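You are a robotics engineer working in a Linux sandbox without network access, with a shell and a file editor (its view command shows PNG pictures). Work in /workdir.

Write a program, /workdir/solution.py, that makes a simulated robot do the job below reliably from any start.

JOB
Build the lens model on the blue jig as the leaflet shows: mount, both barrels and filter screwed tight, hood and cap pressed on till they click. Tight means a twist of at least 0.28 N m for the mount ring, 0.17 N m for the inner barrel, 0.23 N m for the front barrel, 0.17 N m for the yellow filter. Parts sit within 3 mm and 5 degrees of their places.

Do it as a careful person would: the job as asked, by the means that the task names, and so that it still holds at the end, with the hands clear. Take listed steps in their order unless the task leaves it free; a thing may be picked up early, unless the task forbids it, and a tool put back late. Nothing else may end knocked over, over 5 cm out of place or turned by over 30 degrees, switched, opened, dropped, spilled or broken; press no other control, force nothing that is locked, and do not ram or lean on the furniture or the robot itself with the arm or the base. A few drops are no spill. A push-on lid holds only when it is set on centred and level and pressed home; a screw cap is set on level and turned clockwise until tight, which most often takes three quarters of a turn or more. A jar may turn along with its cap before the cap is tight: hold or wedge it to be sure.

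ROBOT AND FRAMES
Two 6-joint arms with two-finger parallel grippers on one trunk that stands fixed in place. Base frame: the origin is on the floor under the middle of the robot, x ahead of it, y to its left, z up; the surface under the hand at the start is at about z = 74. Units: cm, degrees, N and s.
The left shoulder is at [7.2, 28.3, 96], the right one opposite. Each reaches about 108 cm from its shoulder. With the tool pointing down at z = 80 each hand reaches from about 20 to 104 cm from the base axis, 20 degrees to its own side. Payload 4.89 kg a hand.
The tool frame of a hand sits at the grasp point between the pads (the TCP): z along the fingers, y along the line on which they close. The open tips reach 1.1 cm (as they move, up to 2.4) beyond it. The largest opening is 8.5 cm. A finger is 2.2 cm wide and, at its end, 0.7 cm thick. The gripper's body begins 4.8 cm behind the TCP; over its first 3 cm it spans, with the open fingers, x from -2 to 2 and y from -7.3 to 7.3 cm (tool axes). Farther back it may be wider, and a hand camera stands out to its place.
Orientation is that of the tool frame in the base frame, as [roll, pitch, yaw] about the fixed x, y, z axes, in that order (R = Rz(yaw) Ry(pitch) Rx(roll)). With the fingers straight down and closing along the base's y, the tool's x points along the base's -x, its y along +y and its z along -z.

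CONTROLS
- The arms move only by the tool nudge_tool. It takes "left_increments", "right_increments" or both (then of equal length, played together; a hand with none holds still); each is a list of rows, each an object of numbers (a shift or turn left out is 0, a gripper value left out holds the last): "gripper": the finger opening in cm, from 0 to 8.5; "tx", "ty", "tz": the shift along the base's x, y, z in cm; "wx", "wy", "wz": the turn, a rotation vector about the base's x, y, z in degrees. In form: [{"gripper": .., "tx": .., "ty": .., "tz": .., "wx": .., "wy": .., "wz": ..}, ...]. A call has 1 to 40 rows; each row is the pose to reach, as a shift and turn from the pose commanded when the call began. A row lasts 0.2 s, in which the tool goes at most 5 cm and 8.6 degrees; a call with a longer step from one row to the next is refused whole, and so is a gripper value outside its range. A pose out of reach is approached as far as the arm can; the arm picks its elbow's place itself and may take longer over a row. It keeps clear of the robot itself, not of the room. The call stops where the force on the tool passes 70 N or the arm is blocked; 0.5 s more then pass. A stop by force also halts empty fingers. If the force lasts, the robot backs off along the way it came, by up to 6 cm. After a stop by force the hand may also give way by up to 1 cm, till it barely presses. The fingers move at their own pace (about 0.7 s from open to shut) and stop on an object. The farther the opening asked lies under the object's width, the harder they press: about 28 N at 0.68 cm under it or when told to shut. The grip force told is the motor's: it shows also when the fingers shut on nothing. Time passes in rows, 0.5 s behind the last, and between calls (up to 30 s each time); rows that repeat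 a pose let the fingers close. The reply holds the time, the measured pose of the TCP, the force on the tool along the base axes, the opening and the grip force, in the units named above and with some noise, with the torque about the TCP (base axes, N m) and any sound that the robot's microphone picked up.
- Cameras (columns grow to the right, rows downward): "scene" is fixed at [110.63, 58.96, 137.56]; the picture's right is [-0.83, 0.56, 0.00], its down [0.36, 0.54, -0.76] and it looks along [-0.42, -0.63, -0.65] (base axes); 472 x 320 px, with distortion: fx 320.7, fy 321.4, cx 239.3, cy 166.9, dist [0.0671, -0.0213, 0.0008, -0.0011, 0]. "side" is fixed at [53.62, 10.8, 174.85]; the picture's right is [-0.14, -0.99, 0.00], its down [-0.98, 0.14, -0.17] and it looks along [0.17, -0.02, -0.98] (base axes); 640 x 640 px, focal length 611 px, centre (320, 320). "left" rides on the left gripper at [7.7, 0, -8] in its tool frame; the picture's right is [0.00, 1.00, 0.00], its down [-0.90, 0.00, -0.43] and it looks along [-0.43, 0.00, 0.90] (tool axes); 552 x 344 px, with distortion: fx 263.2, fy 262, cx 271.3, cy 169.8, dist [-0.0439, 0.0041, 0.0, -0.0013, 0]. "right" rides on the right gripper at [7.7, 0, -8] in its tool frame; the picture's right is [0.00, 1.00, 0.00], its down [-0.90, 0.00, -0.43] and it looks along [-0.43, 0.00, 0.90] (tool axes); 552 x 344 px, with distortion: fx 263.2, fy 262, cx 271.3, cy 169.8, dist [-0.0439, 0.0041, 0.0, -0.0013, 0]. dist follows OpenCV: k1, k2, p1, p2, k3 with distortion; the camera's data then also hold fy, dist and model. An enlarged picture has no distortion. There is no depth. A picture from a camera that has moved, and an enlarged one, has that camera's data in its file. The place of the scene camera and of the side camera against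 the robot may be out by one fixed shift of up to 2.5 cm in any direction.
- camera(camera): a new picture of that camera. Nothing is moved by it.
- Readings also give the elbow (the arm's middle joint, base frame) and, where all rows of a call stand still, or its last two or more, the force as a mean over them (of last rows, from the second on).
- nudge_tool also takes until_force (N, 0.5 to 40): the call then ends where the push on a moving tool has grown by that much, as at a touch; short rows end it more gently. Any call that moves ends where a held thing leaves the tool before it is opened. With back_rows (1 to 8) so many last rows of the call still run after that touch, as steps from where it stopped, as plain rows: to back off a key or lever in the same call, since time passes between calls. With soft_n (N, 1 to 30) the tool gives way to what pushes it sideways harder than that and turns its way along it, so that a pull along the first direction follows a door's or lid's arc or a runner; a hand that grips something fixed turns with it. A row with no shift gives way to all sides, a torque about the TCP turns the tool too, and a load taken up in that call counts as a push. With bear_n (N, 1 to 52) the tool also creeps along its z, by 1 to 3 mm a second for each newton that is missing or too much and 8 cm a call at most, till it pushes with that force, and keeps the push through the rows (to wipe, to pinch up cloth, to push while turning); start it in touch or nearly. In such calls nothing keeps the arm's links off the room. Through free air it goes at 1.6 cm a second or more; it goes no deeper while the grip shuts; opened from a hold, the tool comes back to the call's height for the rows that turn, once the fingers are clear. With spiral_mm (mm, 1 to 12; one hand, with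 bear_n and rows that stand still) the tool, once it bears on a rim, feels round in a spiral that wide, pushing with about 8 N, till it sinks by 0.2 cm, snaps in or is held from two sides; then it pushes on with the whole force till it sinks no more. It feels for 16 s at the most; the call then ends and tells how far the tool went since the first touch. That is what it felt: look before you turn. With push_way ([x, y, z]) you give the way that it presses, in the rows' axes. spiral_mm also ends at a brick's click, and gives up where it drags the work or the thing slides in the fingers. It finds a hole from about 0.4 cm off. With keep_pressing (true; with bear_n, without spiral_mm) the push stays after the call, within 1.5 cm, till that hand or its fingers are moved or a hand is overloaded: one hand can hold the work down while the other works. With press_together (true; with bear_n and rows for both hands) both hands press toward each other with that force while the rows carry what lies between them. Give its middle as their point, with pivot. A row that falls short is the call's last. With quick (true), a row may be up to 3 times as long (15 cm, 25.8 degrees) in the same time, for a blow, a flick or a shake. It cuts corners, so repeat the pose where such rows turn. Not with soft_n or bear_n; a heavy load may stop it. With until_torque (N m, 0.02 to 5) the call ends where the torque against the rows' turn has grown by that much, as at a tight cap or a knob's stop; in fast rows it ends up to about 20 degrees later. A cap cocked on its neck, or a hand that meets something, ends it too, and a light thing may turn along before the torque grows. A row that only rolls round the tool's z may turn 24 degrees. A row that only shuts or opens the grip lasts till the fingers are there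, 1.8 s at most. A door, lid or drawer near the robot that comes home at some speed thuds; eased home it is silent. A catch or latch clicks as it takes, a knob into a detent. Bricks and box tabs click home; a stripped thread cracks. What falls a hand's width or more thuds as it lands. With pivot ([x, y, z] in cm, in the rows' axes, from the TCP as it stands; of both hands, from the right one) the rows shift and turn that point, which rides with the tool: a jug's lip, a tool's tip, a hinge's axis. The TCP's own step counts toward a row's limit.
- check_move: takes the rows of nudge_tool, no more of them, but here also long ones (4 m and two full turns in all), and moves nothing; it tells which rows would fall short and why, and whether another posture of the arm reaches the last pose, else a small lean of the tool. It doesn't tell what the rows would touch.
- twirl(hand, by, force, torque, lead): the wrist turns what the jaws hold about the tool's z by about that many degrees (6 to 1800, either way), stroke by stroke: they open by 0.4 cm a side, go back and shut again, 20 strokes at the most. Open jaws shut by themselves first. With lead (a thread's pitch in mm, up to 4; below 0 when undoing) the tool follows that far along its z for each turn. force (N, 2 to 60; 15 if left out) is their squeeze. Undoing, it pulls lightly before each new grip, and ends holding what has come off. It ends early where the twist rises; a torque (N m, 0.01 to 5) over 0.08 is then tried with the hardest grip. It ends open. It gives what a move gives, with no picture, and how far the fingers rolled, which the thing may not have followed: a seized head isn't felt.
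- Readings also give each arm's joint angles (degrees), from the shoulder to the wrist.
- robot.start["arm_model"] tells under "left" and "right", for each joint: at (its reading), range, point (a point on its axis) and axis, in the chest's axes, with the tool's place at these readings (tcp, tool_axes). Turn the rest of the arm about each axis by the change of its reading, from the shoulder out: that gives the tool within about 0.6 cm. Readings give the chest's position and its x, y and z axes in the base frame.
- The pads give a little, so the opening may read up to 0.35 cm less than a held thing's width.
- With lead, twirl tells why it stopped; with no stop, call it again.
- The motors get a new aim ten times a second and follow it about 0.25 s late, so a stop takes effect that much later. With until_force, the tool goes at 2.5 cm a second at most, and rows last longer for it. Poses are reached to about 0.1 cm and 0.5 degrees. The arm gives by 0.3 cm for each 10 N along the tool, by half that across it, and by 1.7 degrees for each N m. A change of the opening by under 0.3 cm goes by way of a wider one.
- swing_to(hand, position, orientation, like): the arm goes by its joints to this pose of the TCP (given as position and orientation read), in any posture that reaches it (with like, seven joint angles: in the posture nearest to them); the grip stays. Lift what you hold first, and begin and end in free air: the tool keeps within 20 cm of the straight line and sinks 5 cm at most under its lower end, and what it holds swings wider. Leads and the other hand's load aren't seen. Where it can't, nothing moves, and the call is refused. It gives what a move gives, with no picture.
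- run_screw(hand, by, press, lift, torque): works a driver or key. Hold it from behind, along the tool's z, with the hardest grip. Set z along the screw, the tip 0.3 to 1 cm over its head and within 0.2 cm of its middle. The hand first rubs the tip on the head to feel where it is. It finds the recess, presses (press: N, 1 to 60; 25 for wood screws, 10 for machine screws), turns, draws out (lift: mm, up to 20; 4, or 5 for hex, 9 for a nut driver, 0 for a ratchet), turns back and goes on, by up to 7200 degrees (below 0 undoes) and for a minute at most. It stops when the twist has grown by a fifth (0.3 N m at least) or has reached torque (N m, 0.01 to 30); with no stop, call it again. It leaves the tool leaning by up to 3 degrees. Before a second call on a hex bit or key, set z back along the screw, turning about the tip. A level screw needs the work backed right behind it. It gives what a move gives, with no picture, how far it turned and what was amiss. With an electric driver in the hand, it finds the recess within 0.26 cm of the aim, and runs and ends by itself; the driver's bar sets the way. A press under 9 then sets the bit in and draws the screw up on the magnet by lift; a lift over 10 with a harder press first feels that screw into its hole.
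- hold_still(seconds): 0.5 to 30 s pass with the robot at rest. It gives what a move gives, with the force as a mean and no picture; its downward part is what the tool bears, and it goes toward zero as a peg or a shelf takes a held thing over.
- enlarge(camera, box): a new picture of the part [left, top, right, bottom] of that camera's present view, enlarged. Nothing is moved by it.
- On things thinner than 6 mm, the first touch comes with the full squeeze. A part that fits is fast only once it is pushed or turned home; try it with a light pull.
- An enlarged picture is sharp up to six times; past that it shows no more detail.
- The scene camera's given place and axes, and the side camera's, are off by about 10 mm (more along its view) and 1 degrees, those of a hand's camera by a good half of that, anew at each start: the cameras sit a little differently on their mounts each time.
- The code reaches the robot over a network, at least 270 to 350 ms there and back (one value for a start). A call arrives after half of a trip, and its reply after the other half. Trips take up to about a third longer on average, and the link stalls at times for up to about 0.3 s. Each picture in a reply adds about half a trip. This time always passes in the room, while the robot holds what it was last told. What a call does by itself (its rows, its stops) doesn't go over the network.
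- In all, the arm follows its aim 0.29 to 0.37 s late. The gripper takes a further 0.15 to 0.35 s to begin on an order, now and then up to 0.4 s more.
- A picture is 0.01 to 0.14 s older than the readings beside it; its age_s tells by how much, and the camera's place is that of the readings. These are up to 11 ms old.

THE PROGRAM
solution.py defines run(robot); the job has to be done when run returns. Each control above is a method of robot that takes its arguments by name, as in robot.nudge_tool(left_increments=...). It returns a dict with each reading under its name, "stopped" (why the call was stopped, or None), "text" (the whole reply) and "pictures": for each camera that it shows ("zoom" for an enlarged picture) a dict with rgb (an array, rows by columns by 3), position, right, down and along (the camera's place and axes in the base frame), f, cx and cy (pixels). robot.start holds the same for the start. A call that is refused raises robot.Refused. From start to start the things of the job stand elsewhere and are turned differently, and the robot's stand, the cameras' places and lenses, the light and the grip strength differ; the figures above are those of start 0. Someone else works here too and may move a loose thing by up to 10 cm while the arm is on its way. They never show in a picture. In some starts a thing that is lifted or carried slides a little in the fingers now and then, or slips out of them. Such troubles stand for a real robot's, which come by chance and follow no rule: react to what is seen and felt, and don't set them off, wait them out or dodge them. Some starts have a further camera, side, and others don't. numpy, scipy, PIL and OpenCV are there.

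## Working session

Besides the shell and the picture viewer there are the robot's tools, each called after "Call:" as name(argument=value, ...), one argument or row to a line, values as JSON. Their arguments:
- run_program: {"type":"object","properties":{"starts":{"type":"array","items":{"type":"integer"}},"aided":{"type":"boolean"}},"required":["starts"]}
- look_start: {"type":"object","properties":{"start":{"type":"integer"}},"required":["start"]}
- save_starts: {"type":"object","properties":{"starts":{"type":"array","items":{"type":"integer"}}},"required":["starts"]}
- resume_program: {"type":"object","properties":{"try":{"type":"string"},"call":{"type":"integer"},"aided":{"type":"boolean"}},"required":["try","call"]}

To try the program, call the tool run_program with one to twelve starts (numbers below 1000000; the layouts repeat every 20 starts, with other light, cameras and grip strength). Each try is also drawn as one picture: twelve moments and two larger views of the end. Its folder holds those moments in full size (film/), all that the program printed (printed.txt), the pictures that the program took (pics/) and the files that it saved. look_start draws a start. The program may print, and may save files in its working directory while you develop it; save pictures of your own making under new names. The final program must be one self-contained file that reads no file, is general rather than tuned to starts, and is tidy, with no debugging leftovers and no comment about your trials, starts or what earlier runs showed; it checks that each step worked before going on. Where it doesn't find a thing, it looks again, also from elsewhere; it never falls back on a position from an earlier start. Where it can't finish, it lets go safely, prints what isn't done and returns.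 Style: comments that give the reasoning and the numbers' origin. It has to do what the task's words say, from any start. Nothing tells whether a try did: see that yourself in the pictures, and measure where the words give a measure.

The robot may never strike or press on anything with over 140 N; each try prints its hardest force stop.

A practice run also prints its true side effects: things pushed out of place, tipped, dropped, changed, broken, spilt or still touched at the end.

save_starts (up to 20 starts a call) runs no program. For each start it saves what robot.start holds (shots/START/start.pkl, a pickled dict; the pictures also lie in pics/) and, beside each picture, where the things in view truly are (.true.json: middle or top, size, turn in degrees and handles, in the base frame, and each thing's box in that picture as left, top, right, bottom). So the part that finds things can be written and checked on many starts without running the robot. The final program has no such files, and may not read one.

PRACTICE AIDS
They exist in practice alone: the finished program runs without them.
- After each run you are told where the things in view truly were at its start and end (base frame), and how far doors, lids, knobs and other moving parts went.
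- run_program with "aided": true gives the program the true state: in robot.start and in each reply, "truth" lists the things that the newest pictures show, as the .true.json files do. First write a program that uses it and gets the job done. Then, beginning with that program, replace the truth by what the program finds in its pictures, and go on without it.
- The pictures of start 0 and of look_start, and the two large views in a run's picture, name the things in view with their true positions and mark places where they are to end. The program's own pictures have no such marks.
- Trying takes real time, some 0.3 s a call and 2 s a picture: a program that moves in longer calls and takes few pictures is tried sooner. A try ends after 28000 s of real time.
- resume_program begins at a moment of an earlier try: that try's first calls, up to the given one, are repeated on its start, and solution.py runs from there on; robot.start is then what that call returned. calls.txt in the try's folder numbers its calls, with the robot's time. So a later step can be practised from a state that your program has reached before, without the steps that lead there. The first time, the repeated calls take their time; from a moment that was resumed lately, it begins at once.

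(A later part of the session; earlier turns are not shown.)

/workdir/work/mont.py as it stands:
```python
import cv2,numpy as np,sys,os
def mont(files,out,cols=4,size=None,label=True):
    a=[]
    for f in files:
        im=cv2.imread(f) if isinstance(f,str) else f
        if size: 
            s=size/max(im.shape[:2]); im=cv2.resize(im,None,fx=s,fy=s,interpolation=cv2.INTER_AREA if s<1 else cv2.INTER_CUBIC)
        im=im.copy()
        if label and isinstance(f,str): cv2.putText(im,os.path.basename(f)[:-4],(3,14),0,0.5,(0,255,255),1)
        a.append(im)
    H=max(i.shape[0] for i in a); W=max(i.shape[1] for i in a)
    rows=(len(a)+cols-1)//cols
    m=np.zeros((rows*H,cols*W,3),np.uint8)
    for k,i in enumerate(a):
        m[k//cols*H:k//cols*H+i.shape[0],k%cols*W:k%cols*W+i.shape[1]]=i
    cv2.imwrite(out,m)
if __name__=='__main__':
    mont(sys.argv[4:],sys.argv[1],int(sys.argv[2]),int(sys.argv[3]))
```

View /workdir/work/m.png

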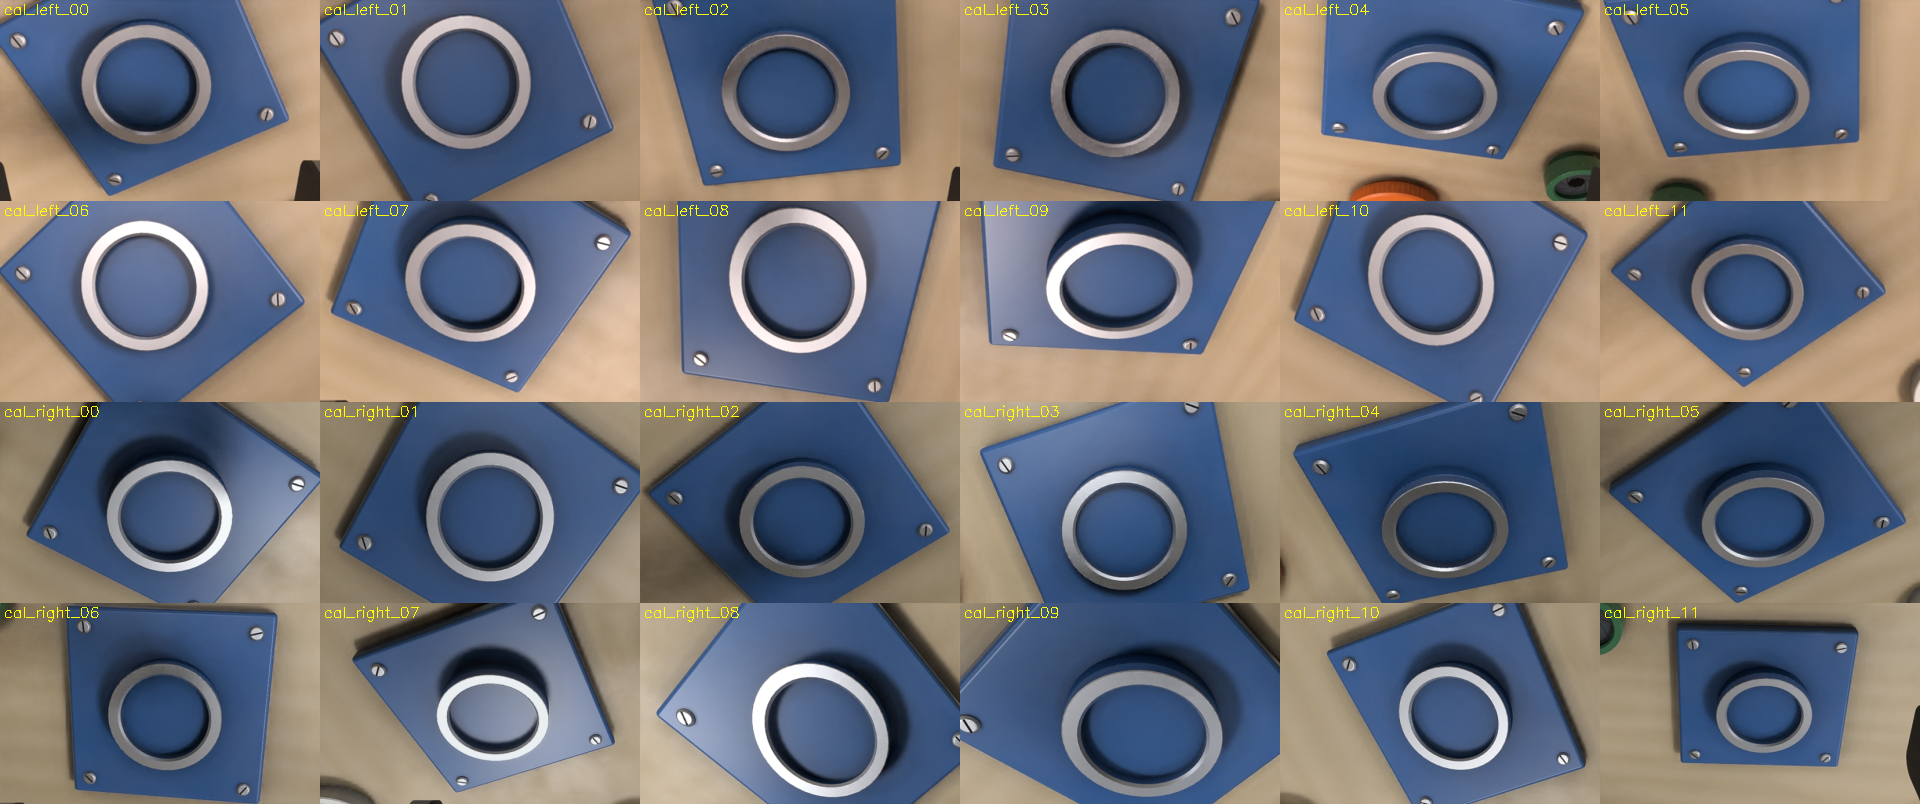

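```bash
cd /workdir/runs/005_start0; python3 -c "
import cv2,sys
sys.path.insert(0,'/workdir/work')
from mont import mont
mont([cv2.resize(cv2.imread(f)[:,100:452],None,fx=1.8,fy=1.8,interpolation=cv2.INTER_CUBIC) for f in ['cal_left_00.png','cal_left_02.png','cal_left_04.png','cal_left_09.png','cal_right_04.png','cal_right_09.png']],'/workdir/work/m.png',3)"; cat pics/*_zoom.json | head -3
```

```text
{"position": [72.2, 8.41, 89.91], "right": [0.4544, 0.8908, -0.0002], "down": [0.8048, -0.4104, 0.4287], "along": [0.3819, -0.195, -0.9035], "f": 653.8, "cx": 281.4, "cy": 172.8, "age_s": 0.044}{"position": [74.32, 7.13, 99.29], "right": [0.4544, 0.8908, -0.0004], "down": [0.8049, -0.4104, 0.4287], "along": [0.3818, -0.1952, -0.9035], "f": 974.3, "cx": 272.8, "cy": 434.8, "age_s": 0.021}{"position": [79.23, 12.89, 91.63], "right": [0.9921, -0.1256, -0.0035], "down": [-0.1119, -0.896, 0.4297], "along": [-0.057, -0.4259, -0.903], "f": 734.1, "cx": 272.3, "cy": 171.2, "age_s": 0.02}{"position": [83.07, 6.32, 92.83], "right": [0.2248, -0.9744, -0.0024], "down": [-0.8801, -0.2041, 0.4287], "along": [-0.4182, -0.0944, -0.9035], "f": 737.3, "cx": 275.0, "cy": 300.8, "age_s": 0.043}{"position": [90.97, 8.25, 88.18], "right": [0.2239, -0.9746, -0.0004], "down": [-0.6835, -0.1574, 0.7127], "along": [-0.6947, -0.1593, -0.7015], "f": 734.1, "cx": 270.8, "cy": 171.2, "age_s": 0.04}{"position": [80.3, 20.7, 90.92], "right": [0.9924, -0.1231, -0.0009], "down": [-0.0856, -0.6953, 0.7136], "along": [-0.0885, -0.708, -0.7005], "f": 896.1, "cx": 280.2, "cy": 177.6, "age_s": 0.019}{"position": [78.75, 8.2, 93.3], "right": [0.6312, 0.773, -0.0641], "down": [0.765, -0.6067, 0.2162], "along": [0.1283, -0.1854, -0.9743], "f": 732.0, "cx": 338.3, "cy": 272.9, "age_s": 0.045}{"position": [70.01, 2.5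, 91.35], "right": [-0.4989, 0.8665, 0.0158], "down": [0.7386, 0.4155, 0.5308], "along": [0.4534, 0.2765, -0.8473], "f": 738.9, "cx": 363.1, "cy": 223.9, "age_s": 0.031}{"position": [77.82, 1.15, 92.56], "right": [-0.9851, -0.1713, 0.0146], "down": [-0.1383, 0.8395, 0.5255], "along": [-0.1022, 0.5156, -0.8507], "f": 722.3, "cx": 339.4, "cy": 423.2, "age_s": 0.044}{"position": [81.33, -7.11, 87.68], "right": [-0.9782, -0.1887, 0.0868], "down": [-0.0529, 0.6305, 0.7744], "along": [-0.2009, 0.7529, -0.6268], "f": 821.6, "cx": 297.1, "cy": 245.4, "age_s": 0.024}{"position": [71.73, 6.7, 102.0], "right": [-0.4981, 0.8671, -0.0085], "down": [0.7722, 0.448, 0.4506], "along": [0.3945, 0.2179, -0.8927], "f": 1049.8, "cx": 456.4, "cy": 482.1, "age_s": 0.047}{"position": [69.75, 14.12, 94.58], "right": [0.6421, 0.7665, -0.0072], "down": [0.6877, -0.5718, 0.4475], "along": [0.339, -0.2923, -0.8942], "f": 813.2, "cx": 321.8, "cy": 86.6, "age_s": 0.02}{"position": [72.49, 1.75, 89.87], "right": [-0.5446, 0.8386, 0.0035], "down": [0.758, 0.4905, 0.4299], "along": [0.3588, 0.2367, -0.9028], "f": 654.2, "cx": 291.5, "cy": 177.7, "age_s": 0.024}{"position": [74.6, 2.88, 99.05], "right": [-0.5445, 0.8388, 0.003], "down": [0.7581, 0.4905, 0.43], "along": [0.3591, 0.2363, -0.9029], "f": 974.3, "cx": 284.2, "cy": 438.9, "age_s": 0.047}{"position": [72.26, 9.69, 91.8], "right": [0.6009, 0.7993, -0.0043], "down": [0.7237, -0.5418, 0.4275], "along": [0.3393, -0.26, -0.9041], "f": 740.5, "cx": 272.3, "cy": 181.2, "age_s": 0.037}{"position": [79.68, 9.76, 92.83], "right": [0.9576, -0.2882, -0.0018], "down": [-0.2597, -0.8654, 0.4287], "along": [-0.125, -0.4101, -0.9035], "f": 737.3, "cx": 275.0, "cy": 306.5, "age_s": 0.023}{"position": [81.3, 15.09, 89.6], "right": [0.9574, -0.2888, 0.0013], "down":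 [-0.2252, -0.7438, 0.6292], "along": [-0.1808, -0.6027, -0.7772], "f": 734.1, "cx": 277.9, "cy": 210.8, "age_s": 0.019}{"position": [65.62, 12.4, 92.27], "right": [0.601, 0.7993, 0.0019], "down": [0.6208, -0.4683, 0.6287], "along": [0.5034, -0.3767, -0.7776], "f": 893.8, "cx": 203.3, "cy": 146.6, "age_s": 0.019}{"position": [71.68, 7.36, 93.76], "right": [-0.0268, 0.9942, -0.1033], "down": [0.9543, 0.0562, 0.2933], "along": [0.2975, -0.0907, -0.9504], "f": 734.7, "cx": 293.5, "cy": 142.9, "age_s": 0.019}{"position": [70.96, -5.1, 91.96], "right": [-0.9448, 0.3177, 0.0789], "down": [0.3056, 0.7692, 0.5613], "along": [0.1176, 0.5544, -0.8238], "f": 730.0, "cx": 458.9, "cy": 140.0, "age_s": 0.038}{"position": [77.65, -1.4, 93.11], "right": [-0.6261, -0.776, 0.0767], "down": [-0.6172, 0.5533, 0.5594], "along": [-0.4765, 0.3029, -0.8254], "f": 704.4, "cx": 583.2, "cy": 470.1, "age_s": 0.048}{"position": [83.96, -2.18, 89.73], "right": [-0.5844, -0.7847, 0.2066], "down": [-0.4585, 0.5293, 0.7139], "along": [-0.6695, 0.3224, -0.6691], "f": 807.4, "cx": 560.4, "cy": 367.4, "age_s": 0.03}{"position": [66.15, -0.41, 103.37], "right": [-0.9451, 0.3263, -0.0174], "down": [0.2877, 0.8562, 0.429], "along": [0.1549, 0.4004, -0.9032], "f": 1056.3, "cx": 611.1, "cy": 309.1, "age_s": 0.033}{"position": [61.17, 3.29, 95.92], "right": [-0.0189, 0.9996, -0.0176], "down": [0.9047, 0.0245, 0.4254], "along": [0.4257, -0.0078, -0.9049], "f": 812.5, "cx": 215.2, "cy": -44.2, "age_s": 0.046}
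```

View /workdir/work/m.png

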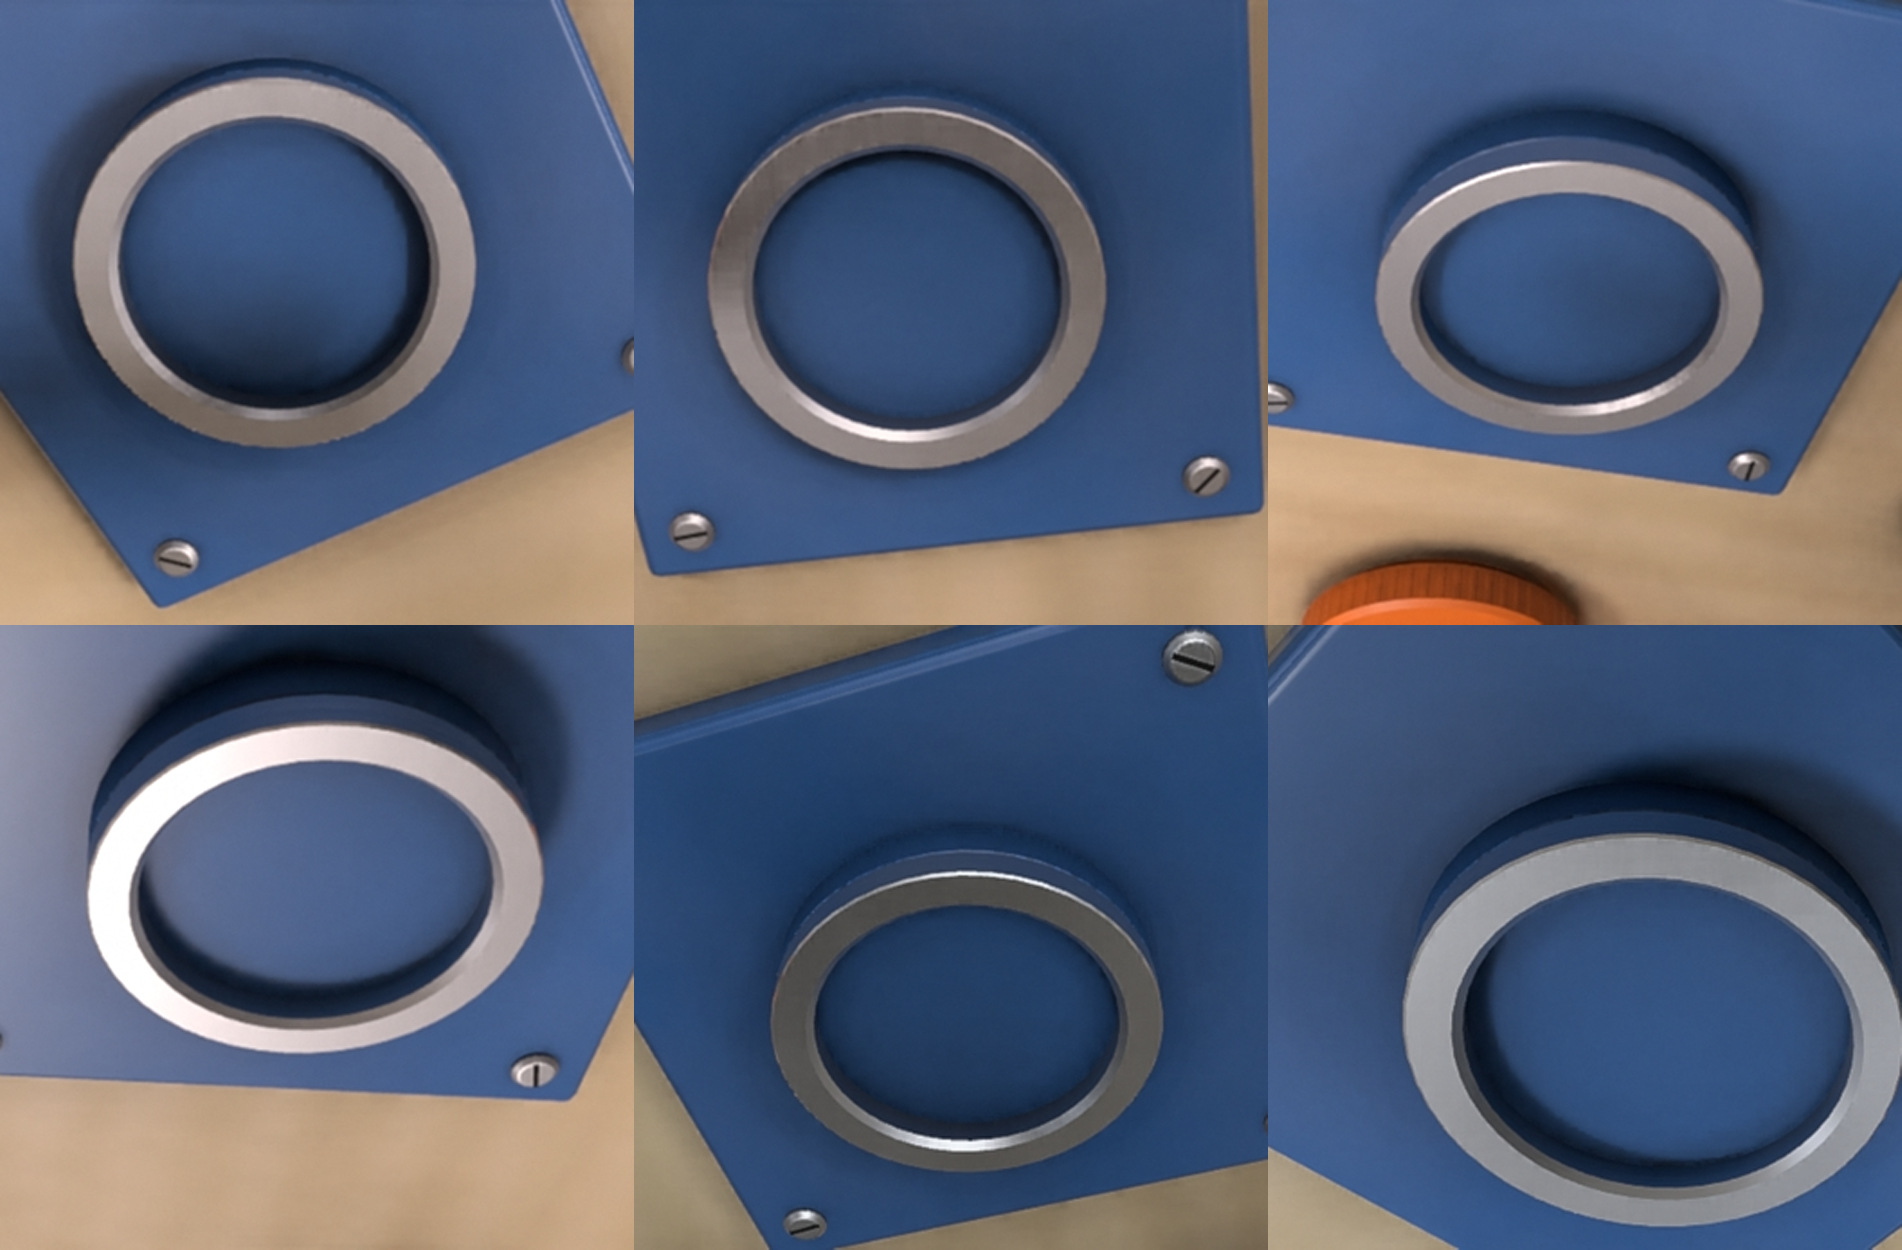

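```bash
cd /workdir; cat > work/cal0.py <<'E'
import numpy as np, cv2, pickle, glob, sys
from scipy.spatial.transform import Rotation as Rot
from scipy.optimize import least_squares
from scipy.ndimage import map_coordinates, gaussian_filter1d
def cam(p,d):
    A=np.array([p['right'],p['down'],p['along']]).T
    U,_,V=np.linalg.svd(A); A=U@V
    return p['position']+A@d[:3], A@Rot.from_rotvec(d[3:6]).as_matrix()
def proj(p,d,X):
    o,A=cam(p,d); q=(X-o)@A
    return np.stack([p['cx']+p['f']*q[...,0]/q[...,2],p['cy']+p['f']*q[...,1]/q[...,2]],-1)
def back(p,d,uv,z):
    o,A=cam(p,d)
    r=np.stack([(uv[...,0]-p['cx'])/p['f'],(uv[...,1]-p['cy'])/p['f'],np.ones(uv.shape[:-1])],-1)@A.T
    return o+r*((z-o[2])/r[...,2:])
def edges(p,d,c,R,band):
    a=np.linspace(0,2*np.pi,90,endpoint=False); rr=np.arange(R-band,R+band,0.01)
    X=c+rr[None,:,None]*np.stack([np.cos(a),np.sin(a),0*a],-1)[:,None,:]
    uv=proj(p,d,X)
    im=p['rgb'].astype(float); ch=im[...,0]
    s=map_coordinates(ch,[uv[...,1],uv[...,0]],order=1,cval=np.nan)
    g=-gaussian_filter1d(s,3,axis=1,order=1)
    ok=np.isfinite(g).all(1); g=np.nan_to_num(g)
    k=g.argmax(1)
    return uv[np.arange(len(a)),k][ok]
def coarse(p,J):
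    d=np.zeros(6)
    g=np.arange(-4.5,4.5,0.05); X=np.stack(np.meshgrid(g,g,indexing='ij')+(np.zeros((len(g),len(g))),),-1)+J
    uv=proj(p,d,X).astype(np.float32)
    im=cv2.remap(p['rgb'].astype(np.float32),uv[...,0],uv[...,1],1,borderMode=cv2.BORDER_REPLICATE)
    ch=im[...,0]/(im[...,2]+5)
    k=np.arange(-60,61)*0.05; r=np.hypot(*np.meshgrid(k,k))
    K=((r>2.05)&(r<2.5))*1.0; K/=K.sum(); O=(((r>2.6)&(r<3.0))|((r>1.4)&(r<1.8)))*1.0; K-=O/O.sum()
    s=cv2.filter2D(ch,-1,K); i,j=np.unravel_index(s.argmax(),s.shape)
    return X[i,j]
if __name__=='__main__':
  for h in ('left','right'):
    ps=[pickle.load(open(f,'rb')) for f in sorted(glob.glob(f'runs/005_start0/cal_{h}_*.pkl'))]
    J=np.array([78.3,5.2,75.8])
    E=[edges(p,np.zeros(6),coarse(p,J),2.5,0.3) for p in ps]
    def res(x,ps,E):
        return np.concatenate([np.linalg.norm(back(p,x,e,x[8])[:,:2]-x[6:8],axis=1)-x[9] for p,e in zip(ps,E)])
    x=np.r_[np.zeros(6),J,2.5]
    for it in range(2):
        s=least_squares(res,x,args=(ps,E),loss='cauchy',f_scale=0.02,x_scale=[1,1,1,.05,.05,.05,1,1,1,1]); x=s.x
        E=[edges(p,x,x[6:9],x[9],0.15) for p in ps]
        print(h,x[:3].round(3),np.degrees(x[3:6]).round(2),x[6:].round(3),np.median(abs(s.fun)))
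    for p,e in zip(ps,E):
        P=back(p,x,e,x[8])[:,:2]
        t=least_squares(lambda y:np.linalg.norm(P-y[:2],axis=1)-y[2],x[[6,7,9]],loss='cauchy',f_scale=0.02)
        print('   ',(t.x-x[[6,7,9]]).round(3),np.median(abs(t.fun)).round(3))
    for sub in ([0,1,2,3,7,8,10,11],[0,1,3,5,8],[0,2,4,6,8,10],[1,3,5,7,9,11]):
        s=least_squares(res,x,args=([ps[i] for i in sub],[E[i] for i in sub]),loss='cauchy',f_scale=0.02,x_scale=[1,1,1,.05,.05,.05,1,1,1,1]); y=s.x
        print('  sub',y[:3].round(3),np.degrees(y[3:6]).round(2),y[6:].round(3))
E
python3 work/cal0.py
```

```text
left [0.351 0.528 0.36 ] [ 0.08 -0.04 -0.01] [78.043  5.045 75.842  2.591] 0.00843846295660411
left [0.351 0.529 0.362] [ 0.08 -0.04 -0.  ] [78.042  5.045 75.845  2.591] 0.009644749369366101
    [-0.002  0.004  0.005] 0.006
    [ 0.007 -0.003 -0.003] 0.003
    [-0.016  0.007  0.012] 0.004
    [ 0.006 -0.001  0.006] 0.005
    [ 0.01  -0.006  0.003] 0.005
    [-0.018  0.008  0.008] 0.005
    [ 0.006 -0.012 -0.009] 0.002
    [ 0.009 -0.002 -0.005] 0.004
    [-0.001 -0.001 -0.008] 0.003
    [-0.01   0.014 -0.009] 0.004
    [-0.009 -0.005 -0.002] 0.003
    [0.007 0.017 0.01 ] 0.004
  sub [0.364 0.561 0.317] [ 0.09 -0.08  0.  ] [78.043  5.043 75.905  2.591]
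  sub [0.312 0.551 0.423] [ 0.22  0.11 -0.12] [78.044  5.051 75.807  2.588]
  sub [0.361 0.474 0.503] [ 0.07 -0.12  0.19] [78.023  5.05  75.746  2.582]
  sub [0.32  0.559 0.327] [0.14 0.05 0.03] [78.044  5.051 75.862  2.593]
right [-0.313 -0.899 -0.173] [-0.21 -0.18  0.07] [78.039  5.001 75.834  2.583] 0.010201255693528033
right [-0.315 -0.901 -0.178] [-0.22 -0.17  0.07] [78.038  5.    75.839  2.584] 0.010176201690407671
    [ 0.001 -0.001 -0.005] 0.005
    [ 0.004 -0.008 -0.004] 0.003
    [ 0.013 -0.01   0.012] 0.005
    [ 0.002 -0.01   0.005] 0.005
    [0.016 0.013 0.017] 0.004
    [-0.024  0.02   0.01 ] 0.008
    [-0.016  0.005  0.006] 0.004
    [-0.007  0.011 -0.007] 0.006
    [ 0.016 -0.006 -0.006] 0.003
    [-0.008  0.017  0.001] 0.006
    [-0.008  0.004 -0.005] 0.004
    [ 0.011 -0.023  0.007] 0.006
  sub [-0.309 -0.901 -0.166] [-0.21 -0.19  0.05] [78.039  4.994 75.837  2.582]
  sub [-0.316 -0.941 -0.044] [-0.15 -0.18  0.15] [78.036  4.992 75.703  2.581]
  sub [-0.285 -0.848 -0.192] [-0.16 -0.27  0.04] [78.047  5.004 75.898  2.58 ]
  sub [-0.409 -0.925 -0.132] [-0.22  0.09  0.1 ] [78.027  5.007 75.803  2.582]
```

```bash
cd /workdir; cat > work/base2.py <<'E'
import numpy as np, cv2, time, pickle
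from scipy.spatial.transform import Rotation as Rot
def save(n,p):
    cv2.imwrite(n+'.png',p['rgb'][...,::-1])
    pickle.dump(p,open(n+'.pkl','wb'))
def Rdown(yaw=0,tilt=0):
    return Rot.from_euler('z',yaw,degrees=True)*Rot.from_euler('xyz',[180,0,180],degrees=True)*Rot.from_euler('y',tilt,degrees=True)
def project(p,X):
    d=np.asarray(X,float)-p['position']
    x,y,z=d@p['right'],d@p['down'],d@p['along']
    return np.stack([p['cx']+p['f']*x/z,p['cy']+p.get('fy',p['f'])*y/z],-1)
def tip(w): return 1.07+np.sqrt(5.75**2-(w/2-0.55)**2)-4.4
class Arm:
    def __init__(s,robot,h):
        s.robot=robot; s.h=h; s.r=robot.start; s.sync()
    def sync(s):
        s.p=np.array(s.r[s.h+'_position']); s.R=Rot.from_euler('xyz',s.r[s.h+'_orientation'],degrees=True)
    def show(s,tag):
        r=s.r;h=s.h
        extra=[l for l in r['text'].split('\n') if not l.startswith(('left','right','chest','time_s'))]
        print(f"{tag:10s} t={r['time_s']} p={r[h+'_position']} o={r[h+'_orientation']} F={r[h+'_force']} T={r[h+'_torque']} w={r[h+'_grip_width']} g={r[h+'_grip_force']} j6={r[h+'_joint angles'][6]}",extra)
    def rows(s,p,R=None,g=None,v=4.5,w=8.0,hold=0):
        R=s.R if R is None else R
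        d=np.asarray(p,float)-s.p; rv=(R*s.R.inv()).as_rotvec(degrees=True)
        n=int(max(1,np.ceil(np.linalg.norm(d)/v),np.ceil(np.linalg.norm(rv)/w)))
        rows=[]
        for k in list(range(1,n+1))+[n]*hold:
            a=d*k/n; b=rv*k/n
            row=dict(tx=a[0],ty=a[1],tz=a[2],wx=b[0],wy=b[1],wz=b[2])
            if g is not None: row['gripper']=g
            rows.append({k:float(v) for k,v in row.items()})
        return rows,R
    def go(s,p,R=None,g=None,v=4.5,w=8.0,hold=0,**kw):
        rows,R=s.rows(p,R,g,v,w,hold)
        s.r=s.robot.nudge_tool(**{s.h+'_increments':rows},**kw)
        s.p=np.array(p,float); s.R=R
        if s.r['stopped'] or 'bear_n' in kw:
            q=s.p.copy(); s.sync()
            if 'spiral_mm' not in kw: s.p[:2]=q[:2]
            if 'until_torque' not in kw: s.R=R
        return s.r
    def call(s,name,**kw):
        s.r=getattr(s.robot,name)(**kw); return s.r
    def fine(s,p,R=None):
        s.go(p,R,v=0.3)
        for k in range(3):
            e=np.array(s.r[s.h+'_position'])-p
            if abs(e).max()<0.07: break
            s.go(s.p+[0,0,0.05]); s.go(p)
TIP={'mount ring':.6,'small lens cell':1.15,'inner barrel':2.6,'scale ring':.2,'ribbed focus ring':.4,'aperture ring':.2,'iris unit':.75,'large lens cell':.65,'front barrel':1.8,'yellow filter':.5,'lens hood':1.2,'hood cap':.6}
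J=np.array([78.03,5.02,75.87])
def truth(robot,n):
    for c in ('side','scene'):
        for t in robot.camera(camera=c)['truth']:
            if t['name']==n: return t
def pick(robot,A,n,yaw=0):
    t=truth(robot,n); c=t['centre']
    A.go([A.p[0],A.p[1],max(A.p[2],90)])
    A.go([c[0]-2,c[1],90],Rdown(yaw))
    t=truth(robot,n); c=t['centre']; D=t['size'][0]
    z=74+TIP[n]+tip(D)
    A.go([c[0],c[1],z+3],g=D+1.2,hold=2)
    A.fine(np.array([c[0],c[1],z]))
    A.go(A.p,g=0,hold=1); A.show('grasp '+n)
    off=A.r[A.h+'_position'][2]-74
    A.go([c[0],c[1],z+4],v=2)
    return off
def snap(robot,A,name,X,s=6):
    p=robot.camera(camera=A.h)['pictures'][A.h]
    u,v=project(p,X); s=263*s/np.linalg.norm(X-p['position'])
    z=robot.enlarge(camera=A.h,box=[int(max(0,u-s)),int(max(0,v-s*.7)),int(min(552,u+s)),int(min(344,v+s*.7))])
    save(name,z['pictures']['zoom'])
def snapscene(robot,name,X):
    p=robot.start['pictures'].get('scene') or robot.camera(camera='scene')['pictures']['scene']
    u,v=project(p,X)
    z=robot.enlarge(camera='scene',box=[int(u-39),int(v-26),int(u+39),int(v+26)])
    save(name,z['pictures']['zoom'])
E
cat work/base2.py > solution.py; cat >> solution.py <<'E'
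def run(robot):
    L=Arm(robot,'left'); Rr=Arm(robot,'right')
    A=L
    off=pick(robot,A,'mount ring')
    A.go([J[0],J[1],J[2]+off+3],Rdown(60))
    A.fine(J+[0,0,off+0.5]); A.show('above')
    snap(robot,A,'held',J+[0,0,1.5])
    A.go(J+[0,0,off-1.0],v=0.1,until_force=4); A.show('touch')
    print('bottom rel jig',A.p[2]-off-J[2], truth(robot,'mount ring'))
    A.go(A.p,hold=6,bear_n=8); A.show('bear')
    print('bottom rel jig',A.p[2]-off-J[2], truth(robot,'mount ring'))
    for k in range(9):
        A.go(A.p,Rot.from_euler('z',-25,degrees=True)*A.R,w=5,hold=3,bear_n=8,until_torque=0.3); A.show('turn')
        t=truth(robot,'mount ring'); print('   ',round(A.p[2]-off-J[2],2), t and (t['centre'],t['yaw'],t['tilt']))
        if A.r['stopped']: break
    A.call('twirl',hand='left',by=720,torque=0.33,lead=1); A.show('twirl'); A.sync()
    print(truth(robot,'mount ring'))
    snap(robot,A,'after',J+[0,0,1.5])
    snapscene(robot,'scene',J)
    A.go(A.p,g=7,hold=2)
    A.go(A.p+[0,0,8])
    print(truth(robot,'mount ring'))
E
```

```text
(no output)
```

Call:
run_program(
  starts=[0],
  aided=true,
)

```text
start 0: the program ran to its end; ended at 63 s after 38 calls; force stops 0; side effects: none; picture: runs/006_start0/film.png
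truly, at the start (base frame, cm): small lens cell middle [87.2, -22.6, 75.1], turned -130.0 degrees; scale ring middle [90.6, 9.2, 74.5], turned 117.0 degrees; ribbed focus ring middle [74.8, 19.0, 74.9], turned -31.0 degrees; aperture ring middle [79.4, -17.3, 74.5], turned 56.0 degrees; iris unit middle [72.8, -4.1, 74.8], turned 110.0 degrees; large lens cell middle [66.3, -7.3, 74.8], turned 44.0 degrees; mount ring middle [84.7, 37.7, 74.9], turned 101.0 degrees; inner barrel middle [92.6, 19.8, 76.2], turned -64.0 degrees; front barrel middle [90.6, -7.0, 75.7], turned 125.0 degrees; yellow filter middle [57.0, -8.0, 74.6], turned -86.0 degrees; lens hood middle [74.3, 39.7, 75.4], turned 100.0 degrees; hood cap middle [66.7, 5.1, 74.7], turned -96.0 degrees
truly, at the end (base frame, cm): small lens cell middle [87.2, -22.6, 75.1], turned -130.0 degrees; scale ring middle [90.6, 9.2, 74.5], turned 117.0 degrees; ribbed focus ring middle [74.8, 19.0, 74.9], turned -31.0 degrees; aperture ring middle [79.4, -17.3, 74.5], turned 56.0 degrees; iris unit middle [72.8, -4.1, 74.8], turned 110.0 degrees; large lens cell middle [66.3, -7.3, 74.8], turned 44.0 degrees; mount ring middle [78.0, 5.0, 76.4], turned 71.0 degrees; inner barrel middle [92.6, 19.8, 76.2], turned -64.0 degrees; front barrel middle [90.6, -7.0, 75.7], turned 125.0 degrees; yellow filter middle [57.0, -8.0, 74.6], turned -86.0 degrees; lens hood middle [74.3, 39.7, 75.4], turned 100.0 degrees; hood cap middle [66.7, 5.1, 74.7], turned -96.0 degrees; leaflet middle [108.2, 5.1, 87.3], turned -85.0 degrees
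grasp mount ring t=18.6 p=[84.71, 37.66, 76.65] o=[180.0, 0.0, 180.0] F=[0.2, 0.0, 0.3] T=[-0.01, 0.0, -0.03] w=5.27 g=27.6 j6=-6.6 []
above      t=25.4 p=[77.99, 4.99, 79.05] o=[180.0, 0.2, -120.1] F=[0.5, -0.1, -0.7] T=[-0.05, -0.03, 0.0] w=5.27 g=27.7 j6=77.7 []
touch      t=29.1 p=[78.06, 4.98, 78.33] o=[179.9, 0.2, -120.1] F=[-0.1, 0.8, 0.2] T=[0.02, -0.02, 0.01] w=5.27 g=27.6 j6=77.7 ["stopped in row 10 (left hand): the force on the tool changed by as much as was asked; the commanded pose now lies on the row's line, as far along as the tool got"]
bottom rel jig -0.19000000000001194 {'name': 'mount ring', 'centre': [78.0, 4.9, 76.7], 'size': [5.4, 5.4, 1.9], 'yaw': 161.0, 'tilt': 0, 'foot_top_z': [75.7, 77.6]}
bear       t=32.0 p=[78.04, 5.04, 78.05] o=[179.9, 0.2, -120.1] F=[-4.4, 2.6, 5.7] T=[0.02, 0.02, -0.02] w=5.27 g=27.9 j6=77.6 []
bottom rel jig -0.4700000000000131 {'name': 'mount ring', 'centre': [78.0, 5.0, 76.4], 'size': [5.4, 5.4, 1.9], 'yaw': 161.0, 'tilt': 0, 'foot_top_z': [75.4, 77.3]}
turn       t=35.1 p=[78.06, 5.03, 78.04] o=[179.9, -0.1, -145.0] F=[-1.5, 2.1, 7.0] T=[0.13, 0.03, 0.05] w=5.27 g=27.7 j6=52.6 []
    -0.48 ([78.0, 5.0, 76.4], 136.0, 0)
turn       t=38.2 p=[78.07, 5.0, 78.03] o=[179.9, -0.1, -169.9] F=[-1.9, 1.7, 8.5] T=[0.0, 0.07, 0.04] w=5.27 g=27.5 j6=27.8 []
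    -0.49 ([78.0, 5.0, 76.4], 111.0, 0)
turn       t=41.6 p=[78.09, 4.98, 78.0] o=[179.9, -0.1, 165.2] F=[-2.0, 1.8, 6.6] T=[-0.01, 0.03, 0.16] w=5.27 g=27.7 j6=2.9 []
    -0.52 ([78.0, 5.0, 76.4], 86.0, 0)
turn       t=44.0 p=[78.1, 4.94, 77.9] o=[-179.9, 0.0, 147.3] F=[-0.1, -1.4, -0.5] T=[0.0, -0.03, -0.08] w=5.35 g=28.2 j6=-15.0 ['stopped in row 6 (left hand): the torque grew by the amount asked; the commanded pose is now the measured one']
    -0.62 ([78.0, 5.0, 76.4], 71.0, 0)
twirl      t=57.0 p=[78.12, 4.9, 77.94] o=[-179.9, 0.0, 148.2] F=[-0.8, -0.6, -0.3] T=[0.01, -0.04, -0.02] w=6.67 g=0.0 j6=-14.1 ['fingers rolled: 0.0', 'strokes: 2', 'stopped: the twist at the wrist rose to the torque asked for']
{'name': 'mount ring', 'centre': [78.0, 5.0, 76.4], 'size': [5.4, 5.4, 1.9], 'yaw': 71.0, 'tilt': 0, 'foot_top_z': [75.4, 77.3]}
{'name': 'mount ring', 'centre': [78.0, 5.0, 76.4], 'size': [5.4, 5.4, 1.9], 'yaw': 71.0, 'tilt': 0, 'foot_top_z': [75.4, 77.3]}
```

```bash
cd /workdir/runs/006_start0; cut -c1-600 printed.txt; python3 /workdir/work/mont.py /workdir/work/m.png 3 0 held.png after.png scene.png
```

```text
grasp mount ring t=18.6 p=[84.71, 37.66, 76.65] o=[180.0, 0.0, 180.0] F=[0.2, 0.0, 0.3] T=[-0.01, 0.0, -0.03] w=5.27 g=27.6 j6=-6.6 []
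above      t=25.4 p=[77.99, 4.99, 79.05] o=[180.0, 0.2, -120.1] F=[0.5, -0.1, -0.7] T=[-0.05, -0.03, 0.0] w=5.27 g=27.7 j6=77.7 []
touch      t=29.1 p=[78.06, 4.98, 78.33] o=[179.9, 0.2, -120.1] F=[-0.1, 0.8, 0.2] T=[0.02, -0.02, 0.01] w=5.27 g=27.6 j6=77.7 ["stopped in row 10 (left hand): the force on the tool changed by as much as was asked; the commanded pose now lies on the row's line, as far along as the tool got"]
bottom rel jig -0.19000000000001194 {'name': 'mount ring', 'centre': [78.0, 4.9, 76.7], 'size': [5.4, 5.4, 1.9], 'yaw': 161.0, 'tilt': 0, 'foot_top_z': [75.7, 77.6]}
bear       t=32.0 p=[78.04, 5.04, 78.05] o=[179.9, 0.2, -120.1] F=[-4.4, 2.6, 5.7] T=[0.02, 0.02, -0.02] w=5.27 g=27.9 j6=77.6 []
bottom rel jig -0.4700000000000131 {'name': 'mount ring', 'centre': [78.0, 5.0, 76.4], 'size': [5.4, 5.4, 1.9], 'yaw': 161.0, 'tilt': 0, 'foot_top_z': [75.4, 77.3]}
turn       t=35.1 p=[78.06, 5.03, 78.04] o=[179.9, -0.1, -145.0] F=[-1.5, 2.1, 7.0] T=[0.13, 0.03, 0.05] w=5.27 g=27.7 j6=52.6 []
    -0.48 ([78.0, 5.0, 76.4], 136.0, 0)
turn       t=38.2 p=[78.07, 5.0, 78.03] o=[179.9, -0.1, -169.9] F=[-1.9, 1.7, 8.5] T=[0.0, 0.07, 0.04] w=5.27 g=27.5 j6=27.8 []
    -0.49 ([78.0, 5.0, 76.4], 111.0, 0)
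turn       t=41.6 p=[78.09, 4.98, 78.0] o=[179.9, -0.1, 165.2] F=[-2.0, 1.8, 6.6] T=[-0.01, 0.03, 0.16] w=5.27 g=27.7 j6=2.9 []
    -0.52 ([78.0, 5.0, 76.4], 86.0, 0)
turn       t=44.0 p=[78.1, 4.94, 77.9] o=[-179.9, 0.0, 147.3] F=[-0.1, -1.4, -0.5] T=[0.0, -0.03, -0.08] w=5.35 g=28.2 j6=-15.0 ['stopped in row 6 (left hand): the torque grew by the amount asked; the commanded pose is now the measured one']
    -0.62 ([78.0, 5.0, 76.4], 71.0, 0)
twirl      t=57.0 p=[78.12, 4.9, 77.94] o=[-179.9, 0.0, 148.2] F=[-0.8, -0.6, -0.3] T=[0.01, -0.04, -0.02] w=6.67 g=0.0 j6=-14.1 ['fingers rolled: 0.0', 'strokes: 2', 'stopped: the twist at the wrist rose to the torque asked for']
{'name': 'mount ring', 'centre': [78.0, 5.0, 76.4], 'size': [5.4, 5.4, 1.9], 'yaw': 71.0, 'tilt': 0, 'foot_top_z': [75.4, 77.3]}
{'name': 'mount ring', 'centre': [78.0, 5.0, 76.4], 'size': [5.4, 5.4, 1.9], 'yaw': 71.0, 'tilt': 0, 'foot_top_z': [75.4, 77.3]}
```

View /workdir/work/m.png

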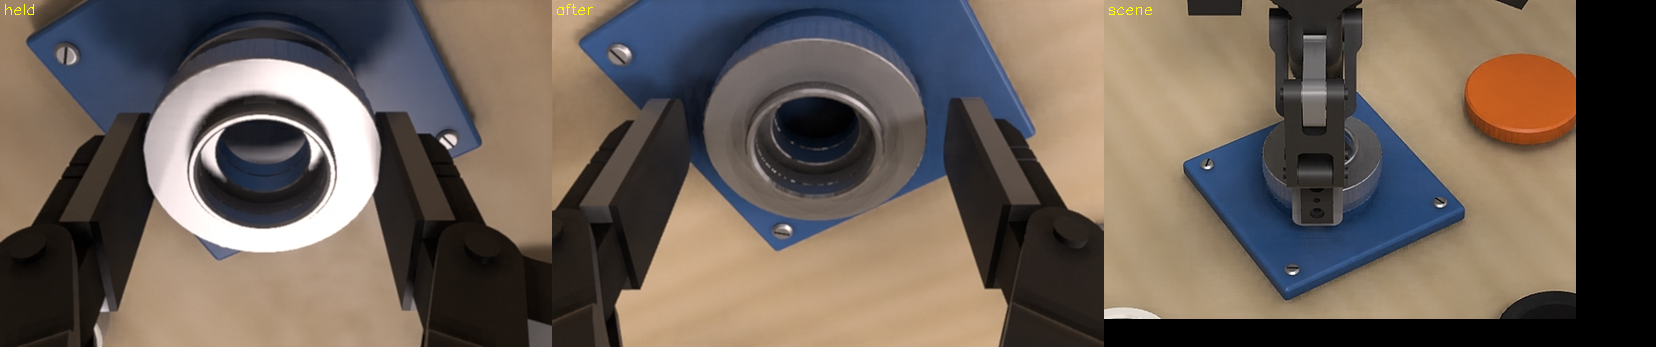

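```bash
cd /workdir; cat work/base2.py > solution.py; cat >> solution.py <<'E'
J=np.array([73.0,5.0,75.9])
FOOT={'mount ring':75.4,'small lens cell':76.3,'inner barrel':76.8,'scale ring':76.8,'ribbed focus ring':77.8,'aperture ring':79.6,'iris unit':80.6,'large lens cell':81.7,'front barrel':80.6,'yellow filter':83.7,'lens hood':84.3,'hood cap':86.6}
TQ={'mount ring':.33,'inner barrel':.21,'front barrel':.27,'yellow filter':.21}
def run(robot):
    L=Arm(robot,'left'); Rr=Arm(robot,'right')
    L.go([55,42,100]); Rr.go([55,-42,100])
    top=75.9
    for n in TIP:
        t=truth(robot,n); c=t['centre']
        A=L if c[1]>-2 else Rr
        print('=====',n,A.h)
        off=pick(robot,A,n)
        A.go([A.p[0],A.p[1],top+off+2])
        A.go([J[0],J[1],top+off+2],Rdown(0))
        A.fine(np.array([J[0],J[1],top+off+0.4])); A.show('above')
        snap(robot,A,n.replace(' ','_')+'_held',A.p+[0,0,-1.5])
        def rep(tag):
            A.show(tag); t=truth(robot,n)
            print('     foot',round(A.r[A.h+'_position'][2]-off,2), t and (t['centre'],t['yaw'],t['tilt'],t['foot_top_z']))
        A.go([J[0],J[1],FOOT[n]+off-1.0],v=0.2,until_force=4); rep('touch')
        A.go(A.p,hold=6,bear_n=8); rep('bear')
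        if n in TQ:
            for k in range(3):
                A.call('twirl',hand=A.h,by=720,torque=TQ[n],lead=1); rep('twirl'); A.sync()
                if 'rose' in A.r['text']: break
        if n in ('lens hood','hood cap'):
            for f in (15,25,35):
                A.go(A.p,hold=6,bear_n=f); rep('bear%d'%f)
                if 'click' in A.r['text']: break
        A.go(A.p,g=t['size'][0]+1.2,hold=2)
        A.go(A.p+[0,0,3],v=1)
        A.go([J[0]-2,J[1],A.p[2]+3],Rdown(0))
        t=truth(robot,n); print('  END',t)
        if t: top=max(top,t['foot_top_z'][1])
        snap(robot,A,n.replace(' ','_')+'_set',np.array([J[0],J[1],top]))
        A.go([55,42 if A is L else -42,100])
        snapscene(robot,n.replace(' ','_')+'_scene',np.array([J[0],J[1],top-2]))
E
```

```text
(no output)
```

Call:
run_program(
  starts=[14],
  aided=true,
)

```text
start 14: the program ran to its end; ended at 1123 s after 458 calls; force stops 0; side effects: none; picture: runs/007_start14/film.png
truly, at the start (base frame, cm): small lens cell middle [56.4, -12.9, 75.1], turned 140.0 degrees; scale ring middle [62.2, -21.7, 74.5], turned 112.0 degrees; ribbed focus ring middle [70.9, 32.4, 74.9], turned -14.0 degrees; aperture ring middle [82.4, -5.7, 74.5], turned -106.0 degrees; iris unit middle [63.3, 12.2, 74.8], turned -24.0 degrees; large lens cell middle [63.8, 20.6, 74.8], turned -166.0 degrees; mount ring middle [60.9, 1.2, 74.9], turned -137.0 degrees; inner barrel middle [81.1, 39.3, 76.2], turned 126.0 degrees; front barrel middle [76.9, -15.0, 75.7], turned 99.0 degrees; yellow filter middle [84.1, 9.0, 74.6], turned 135.0 degrees; lens hood middle [62.9, 31.5, 75.4], turned -7.0 degrees; hood cap middle [78.2, 18.5, 74.7], turned -9.0 degrees
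truly, at the end (base frame, cm): scale ring middle [73.0, 5.0, 76.4], turned 110.0 degrees; ribbed focus ring middle [73.0, 5.1, 77.8], turned -23.0 degrees; aperture ring middle [73.0, 5.0, 79.2], turned 156.0 degrees; mount ring middle [56.6, 7.3, 74.9], turned -130.0 degrees; front barrel middle [73.0, 5.0, 81.4], turned -46.0 degrees; lens hood middle [73.0, 5.0, 85.1], turned -11.0 degrees; hood cap middle [72.9, 5.0, 86.9], turned -10.0 degrees
foot 84.03 ([73.1, 5.0, 85.4], -7.0, 0, [84.0, 86.9])
bear       t=1040.4 p=[73.11, 4.98, 86.77] o=[179.8, 0.1, -180.0] F=[-1.4, 1.5, 7.5] T=[-0.01, -0.02, 0.02] w=5.63 g=39.6 j6=18.9 ['heard: snap']
     foot 83.67 ([73.1, 5.0, 85.1], -7.0, 0, [83.7, 86.5])
bear15     t=1043.5 p=[73.12, 4.98, 86.77] o=[179.8, 0.1, -180.0] F=[-2.1, 1.2, 14.1] T=[0.01, 0.04, -0.02] w=5.63 g=39.3 j6=18.9 []
     foot 83.67 ([73.1, 5.0, 85.1], -7.0, 0, [83.7, 86.5])
bear25     t=1046.4 p=[73.14, 5.0, 86.56] o=[179.9, 0.3, -180.0] F=[-4.1, 1.5, 24.6] T=[0.03, 0.1, 0.02] w=5.57 g=37.8 j6=18.9 []
     foot 83.46 ([73.1, 5.0, 85.1], -9.0, 0, [83.7, 86.5])
bear35     t=1049.3 p=[73.19, 4.98, 86.33] o=[179.9, 0.6, -179.9] F=[-3.9, 2.3, 33.9] T=[0.04, 0.1, 0.05] w=5.57 g=37.2 j6=18.9 []
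     foot 83.23 ([73.1, 5.0, 85.1], -10.0, 0, [83.6, 86.5])
  END {'name': 'lens hood', 'centre': [73.1, 5.0, 85.1], 'size': [5.7, 5.7, 2.8], 'yaw': -10.0, 'tilt': 0, 'foot_top_z': [83.7, 86.5]}
===== hood cap left
grasp hood cap t=1081.6 p=[78.46, 18.26, 76.01] o=[180.0, 0.1, 179.8] F=[-5.3, -2.8, 26.6] T=[-0.18, 0.19, 0.08] w=5.6 g=34.5 j6=7.8 []
above      t=1096.3 p=[73.29, 4.98, 88.24] o=[179.9, 0.2, 179.8] F=[-0.6, 0.2, 22.1] T=[0.05, 0.03, 0.0] w=5.6 g=35.3 j6=18.6 []
touch      t=1099.0 p=[73.2, 5.01, 88.26] o=[180.0, 0.2, 179.8] F=[0.9, -0.7, 1.3] T=[-0.03, -0.02, -0.02] w=5.6 g=35.1 j6=18.6 ["stopped in row 3 (left hand): the force on the tool changed by as much as was asked; the commanded pose now lies on the row's line, as far along as the tool got"]
     foot 86.25 ([72.9, 5.0, 86.9], -10.0, 0, [86.3, 87.6])
bear       t=1101.9 p=[73.21, 5.01, 88.25] o=[179.9, 0.0, 179.8] F=[0.7, -0.1, 8.5] T=[-0.02, -0.05, -0.03] w=5.6 g=35.4 j6=18.6 []
     foot 86.24 ([72.9, 5.0, 86.9], -10.0, 0, [86.2, 87.6])
bear15     t=1104.9 p=[73.19, 5.01, 88.25] o=[180.0, 0.1, 179.8] F=[1.2, -0.3, 16.4] T=[-0.03, 0.0, -0.02] w=5.6 g=34.8 j6=18.6 []
     foot 86.24 ([72.9, 5.0, 86.9], -10.0, 0, [86.3, 87.6])
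bear25     t=1107.9 p=[73.19, 5.01, 88.24] o=[179.9, 0.1, 179.8] F=[-0.1, 0.7, 25.0] T=[0.02, 0.09, 0.0] w=5.6 g=35.5 j6=18.6 []
     foot 86.23 ([72.9, 5.0, 86.9], -10.0, 0, [86.2, 87.6])
bear35     t=1111.0 p=[73.21, 5.0, 88.23] o=[179.9, 0.2, 179.8] F=[-2.4, 1.3, 34.8] T=[0.07, 0.18, -0.02] w=5.6 g=34.9 j6=18.6 []
     foot 86.22 ([72.9, 5.0, 86.9], -10.0, 0, [86.2, 87.5])
  END {'name': 'hood cap', 'centre': [72.9, 5.0, 86.9], 'size': [5.7, 5.7, 1.3], 'yaw': -10.0, 'tilt': 0, 'foot_top_z': [86.2, 87.5]}
```

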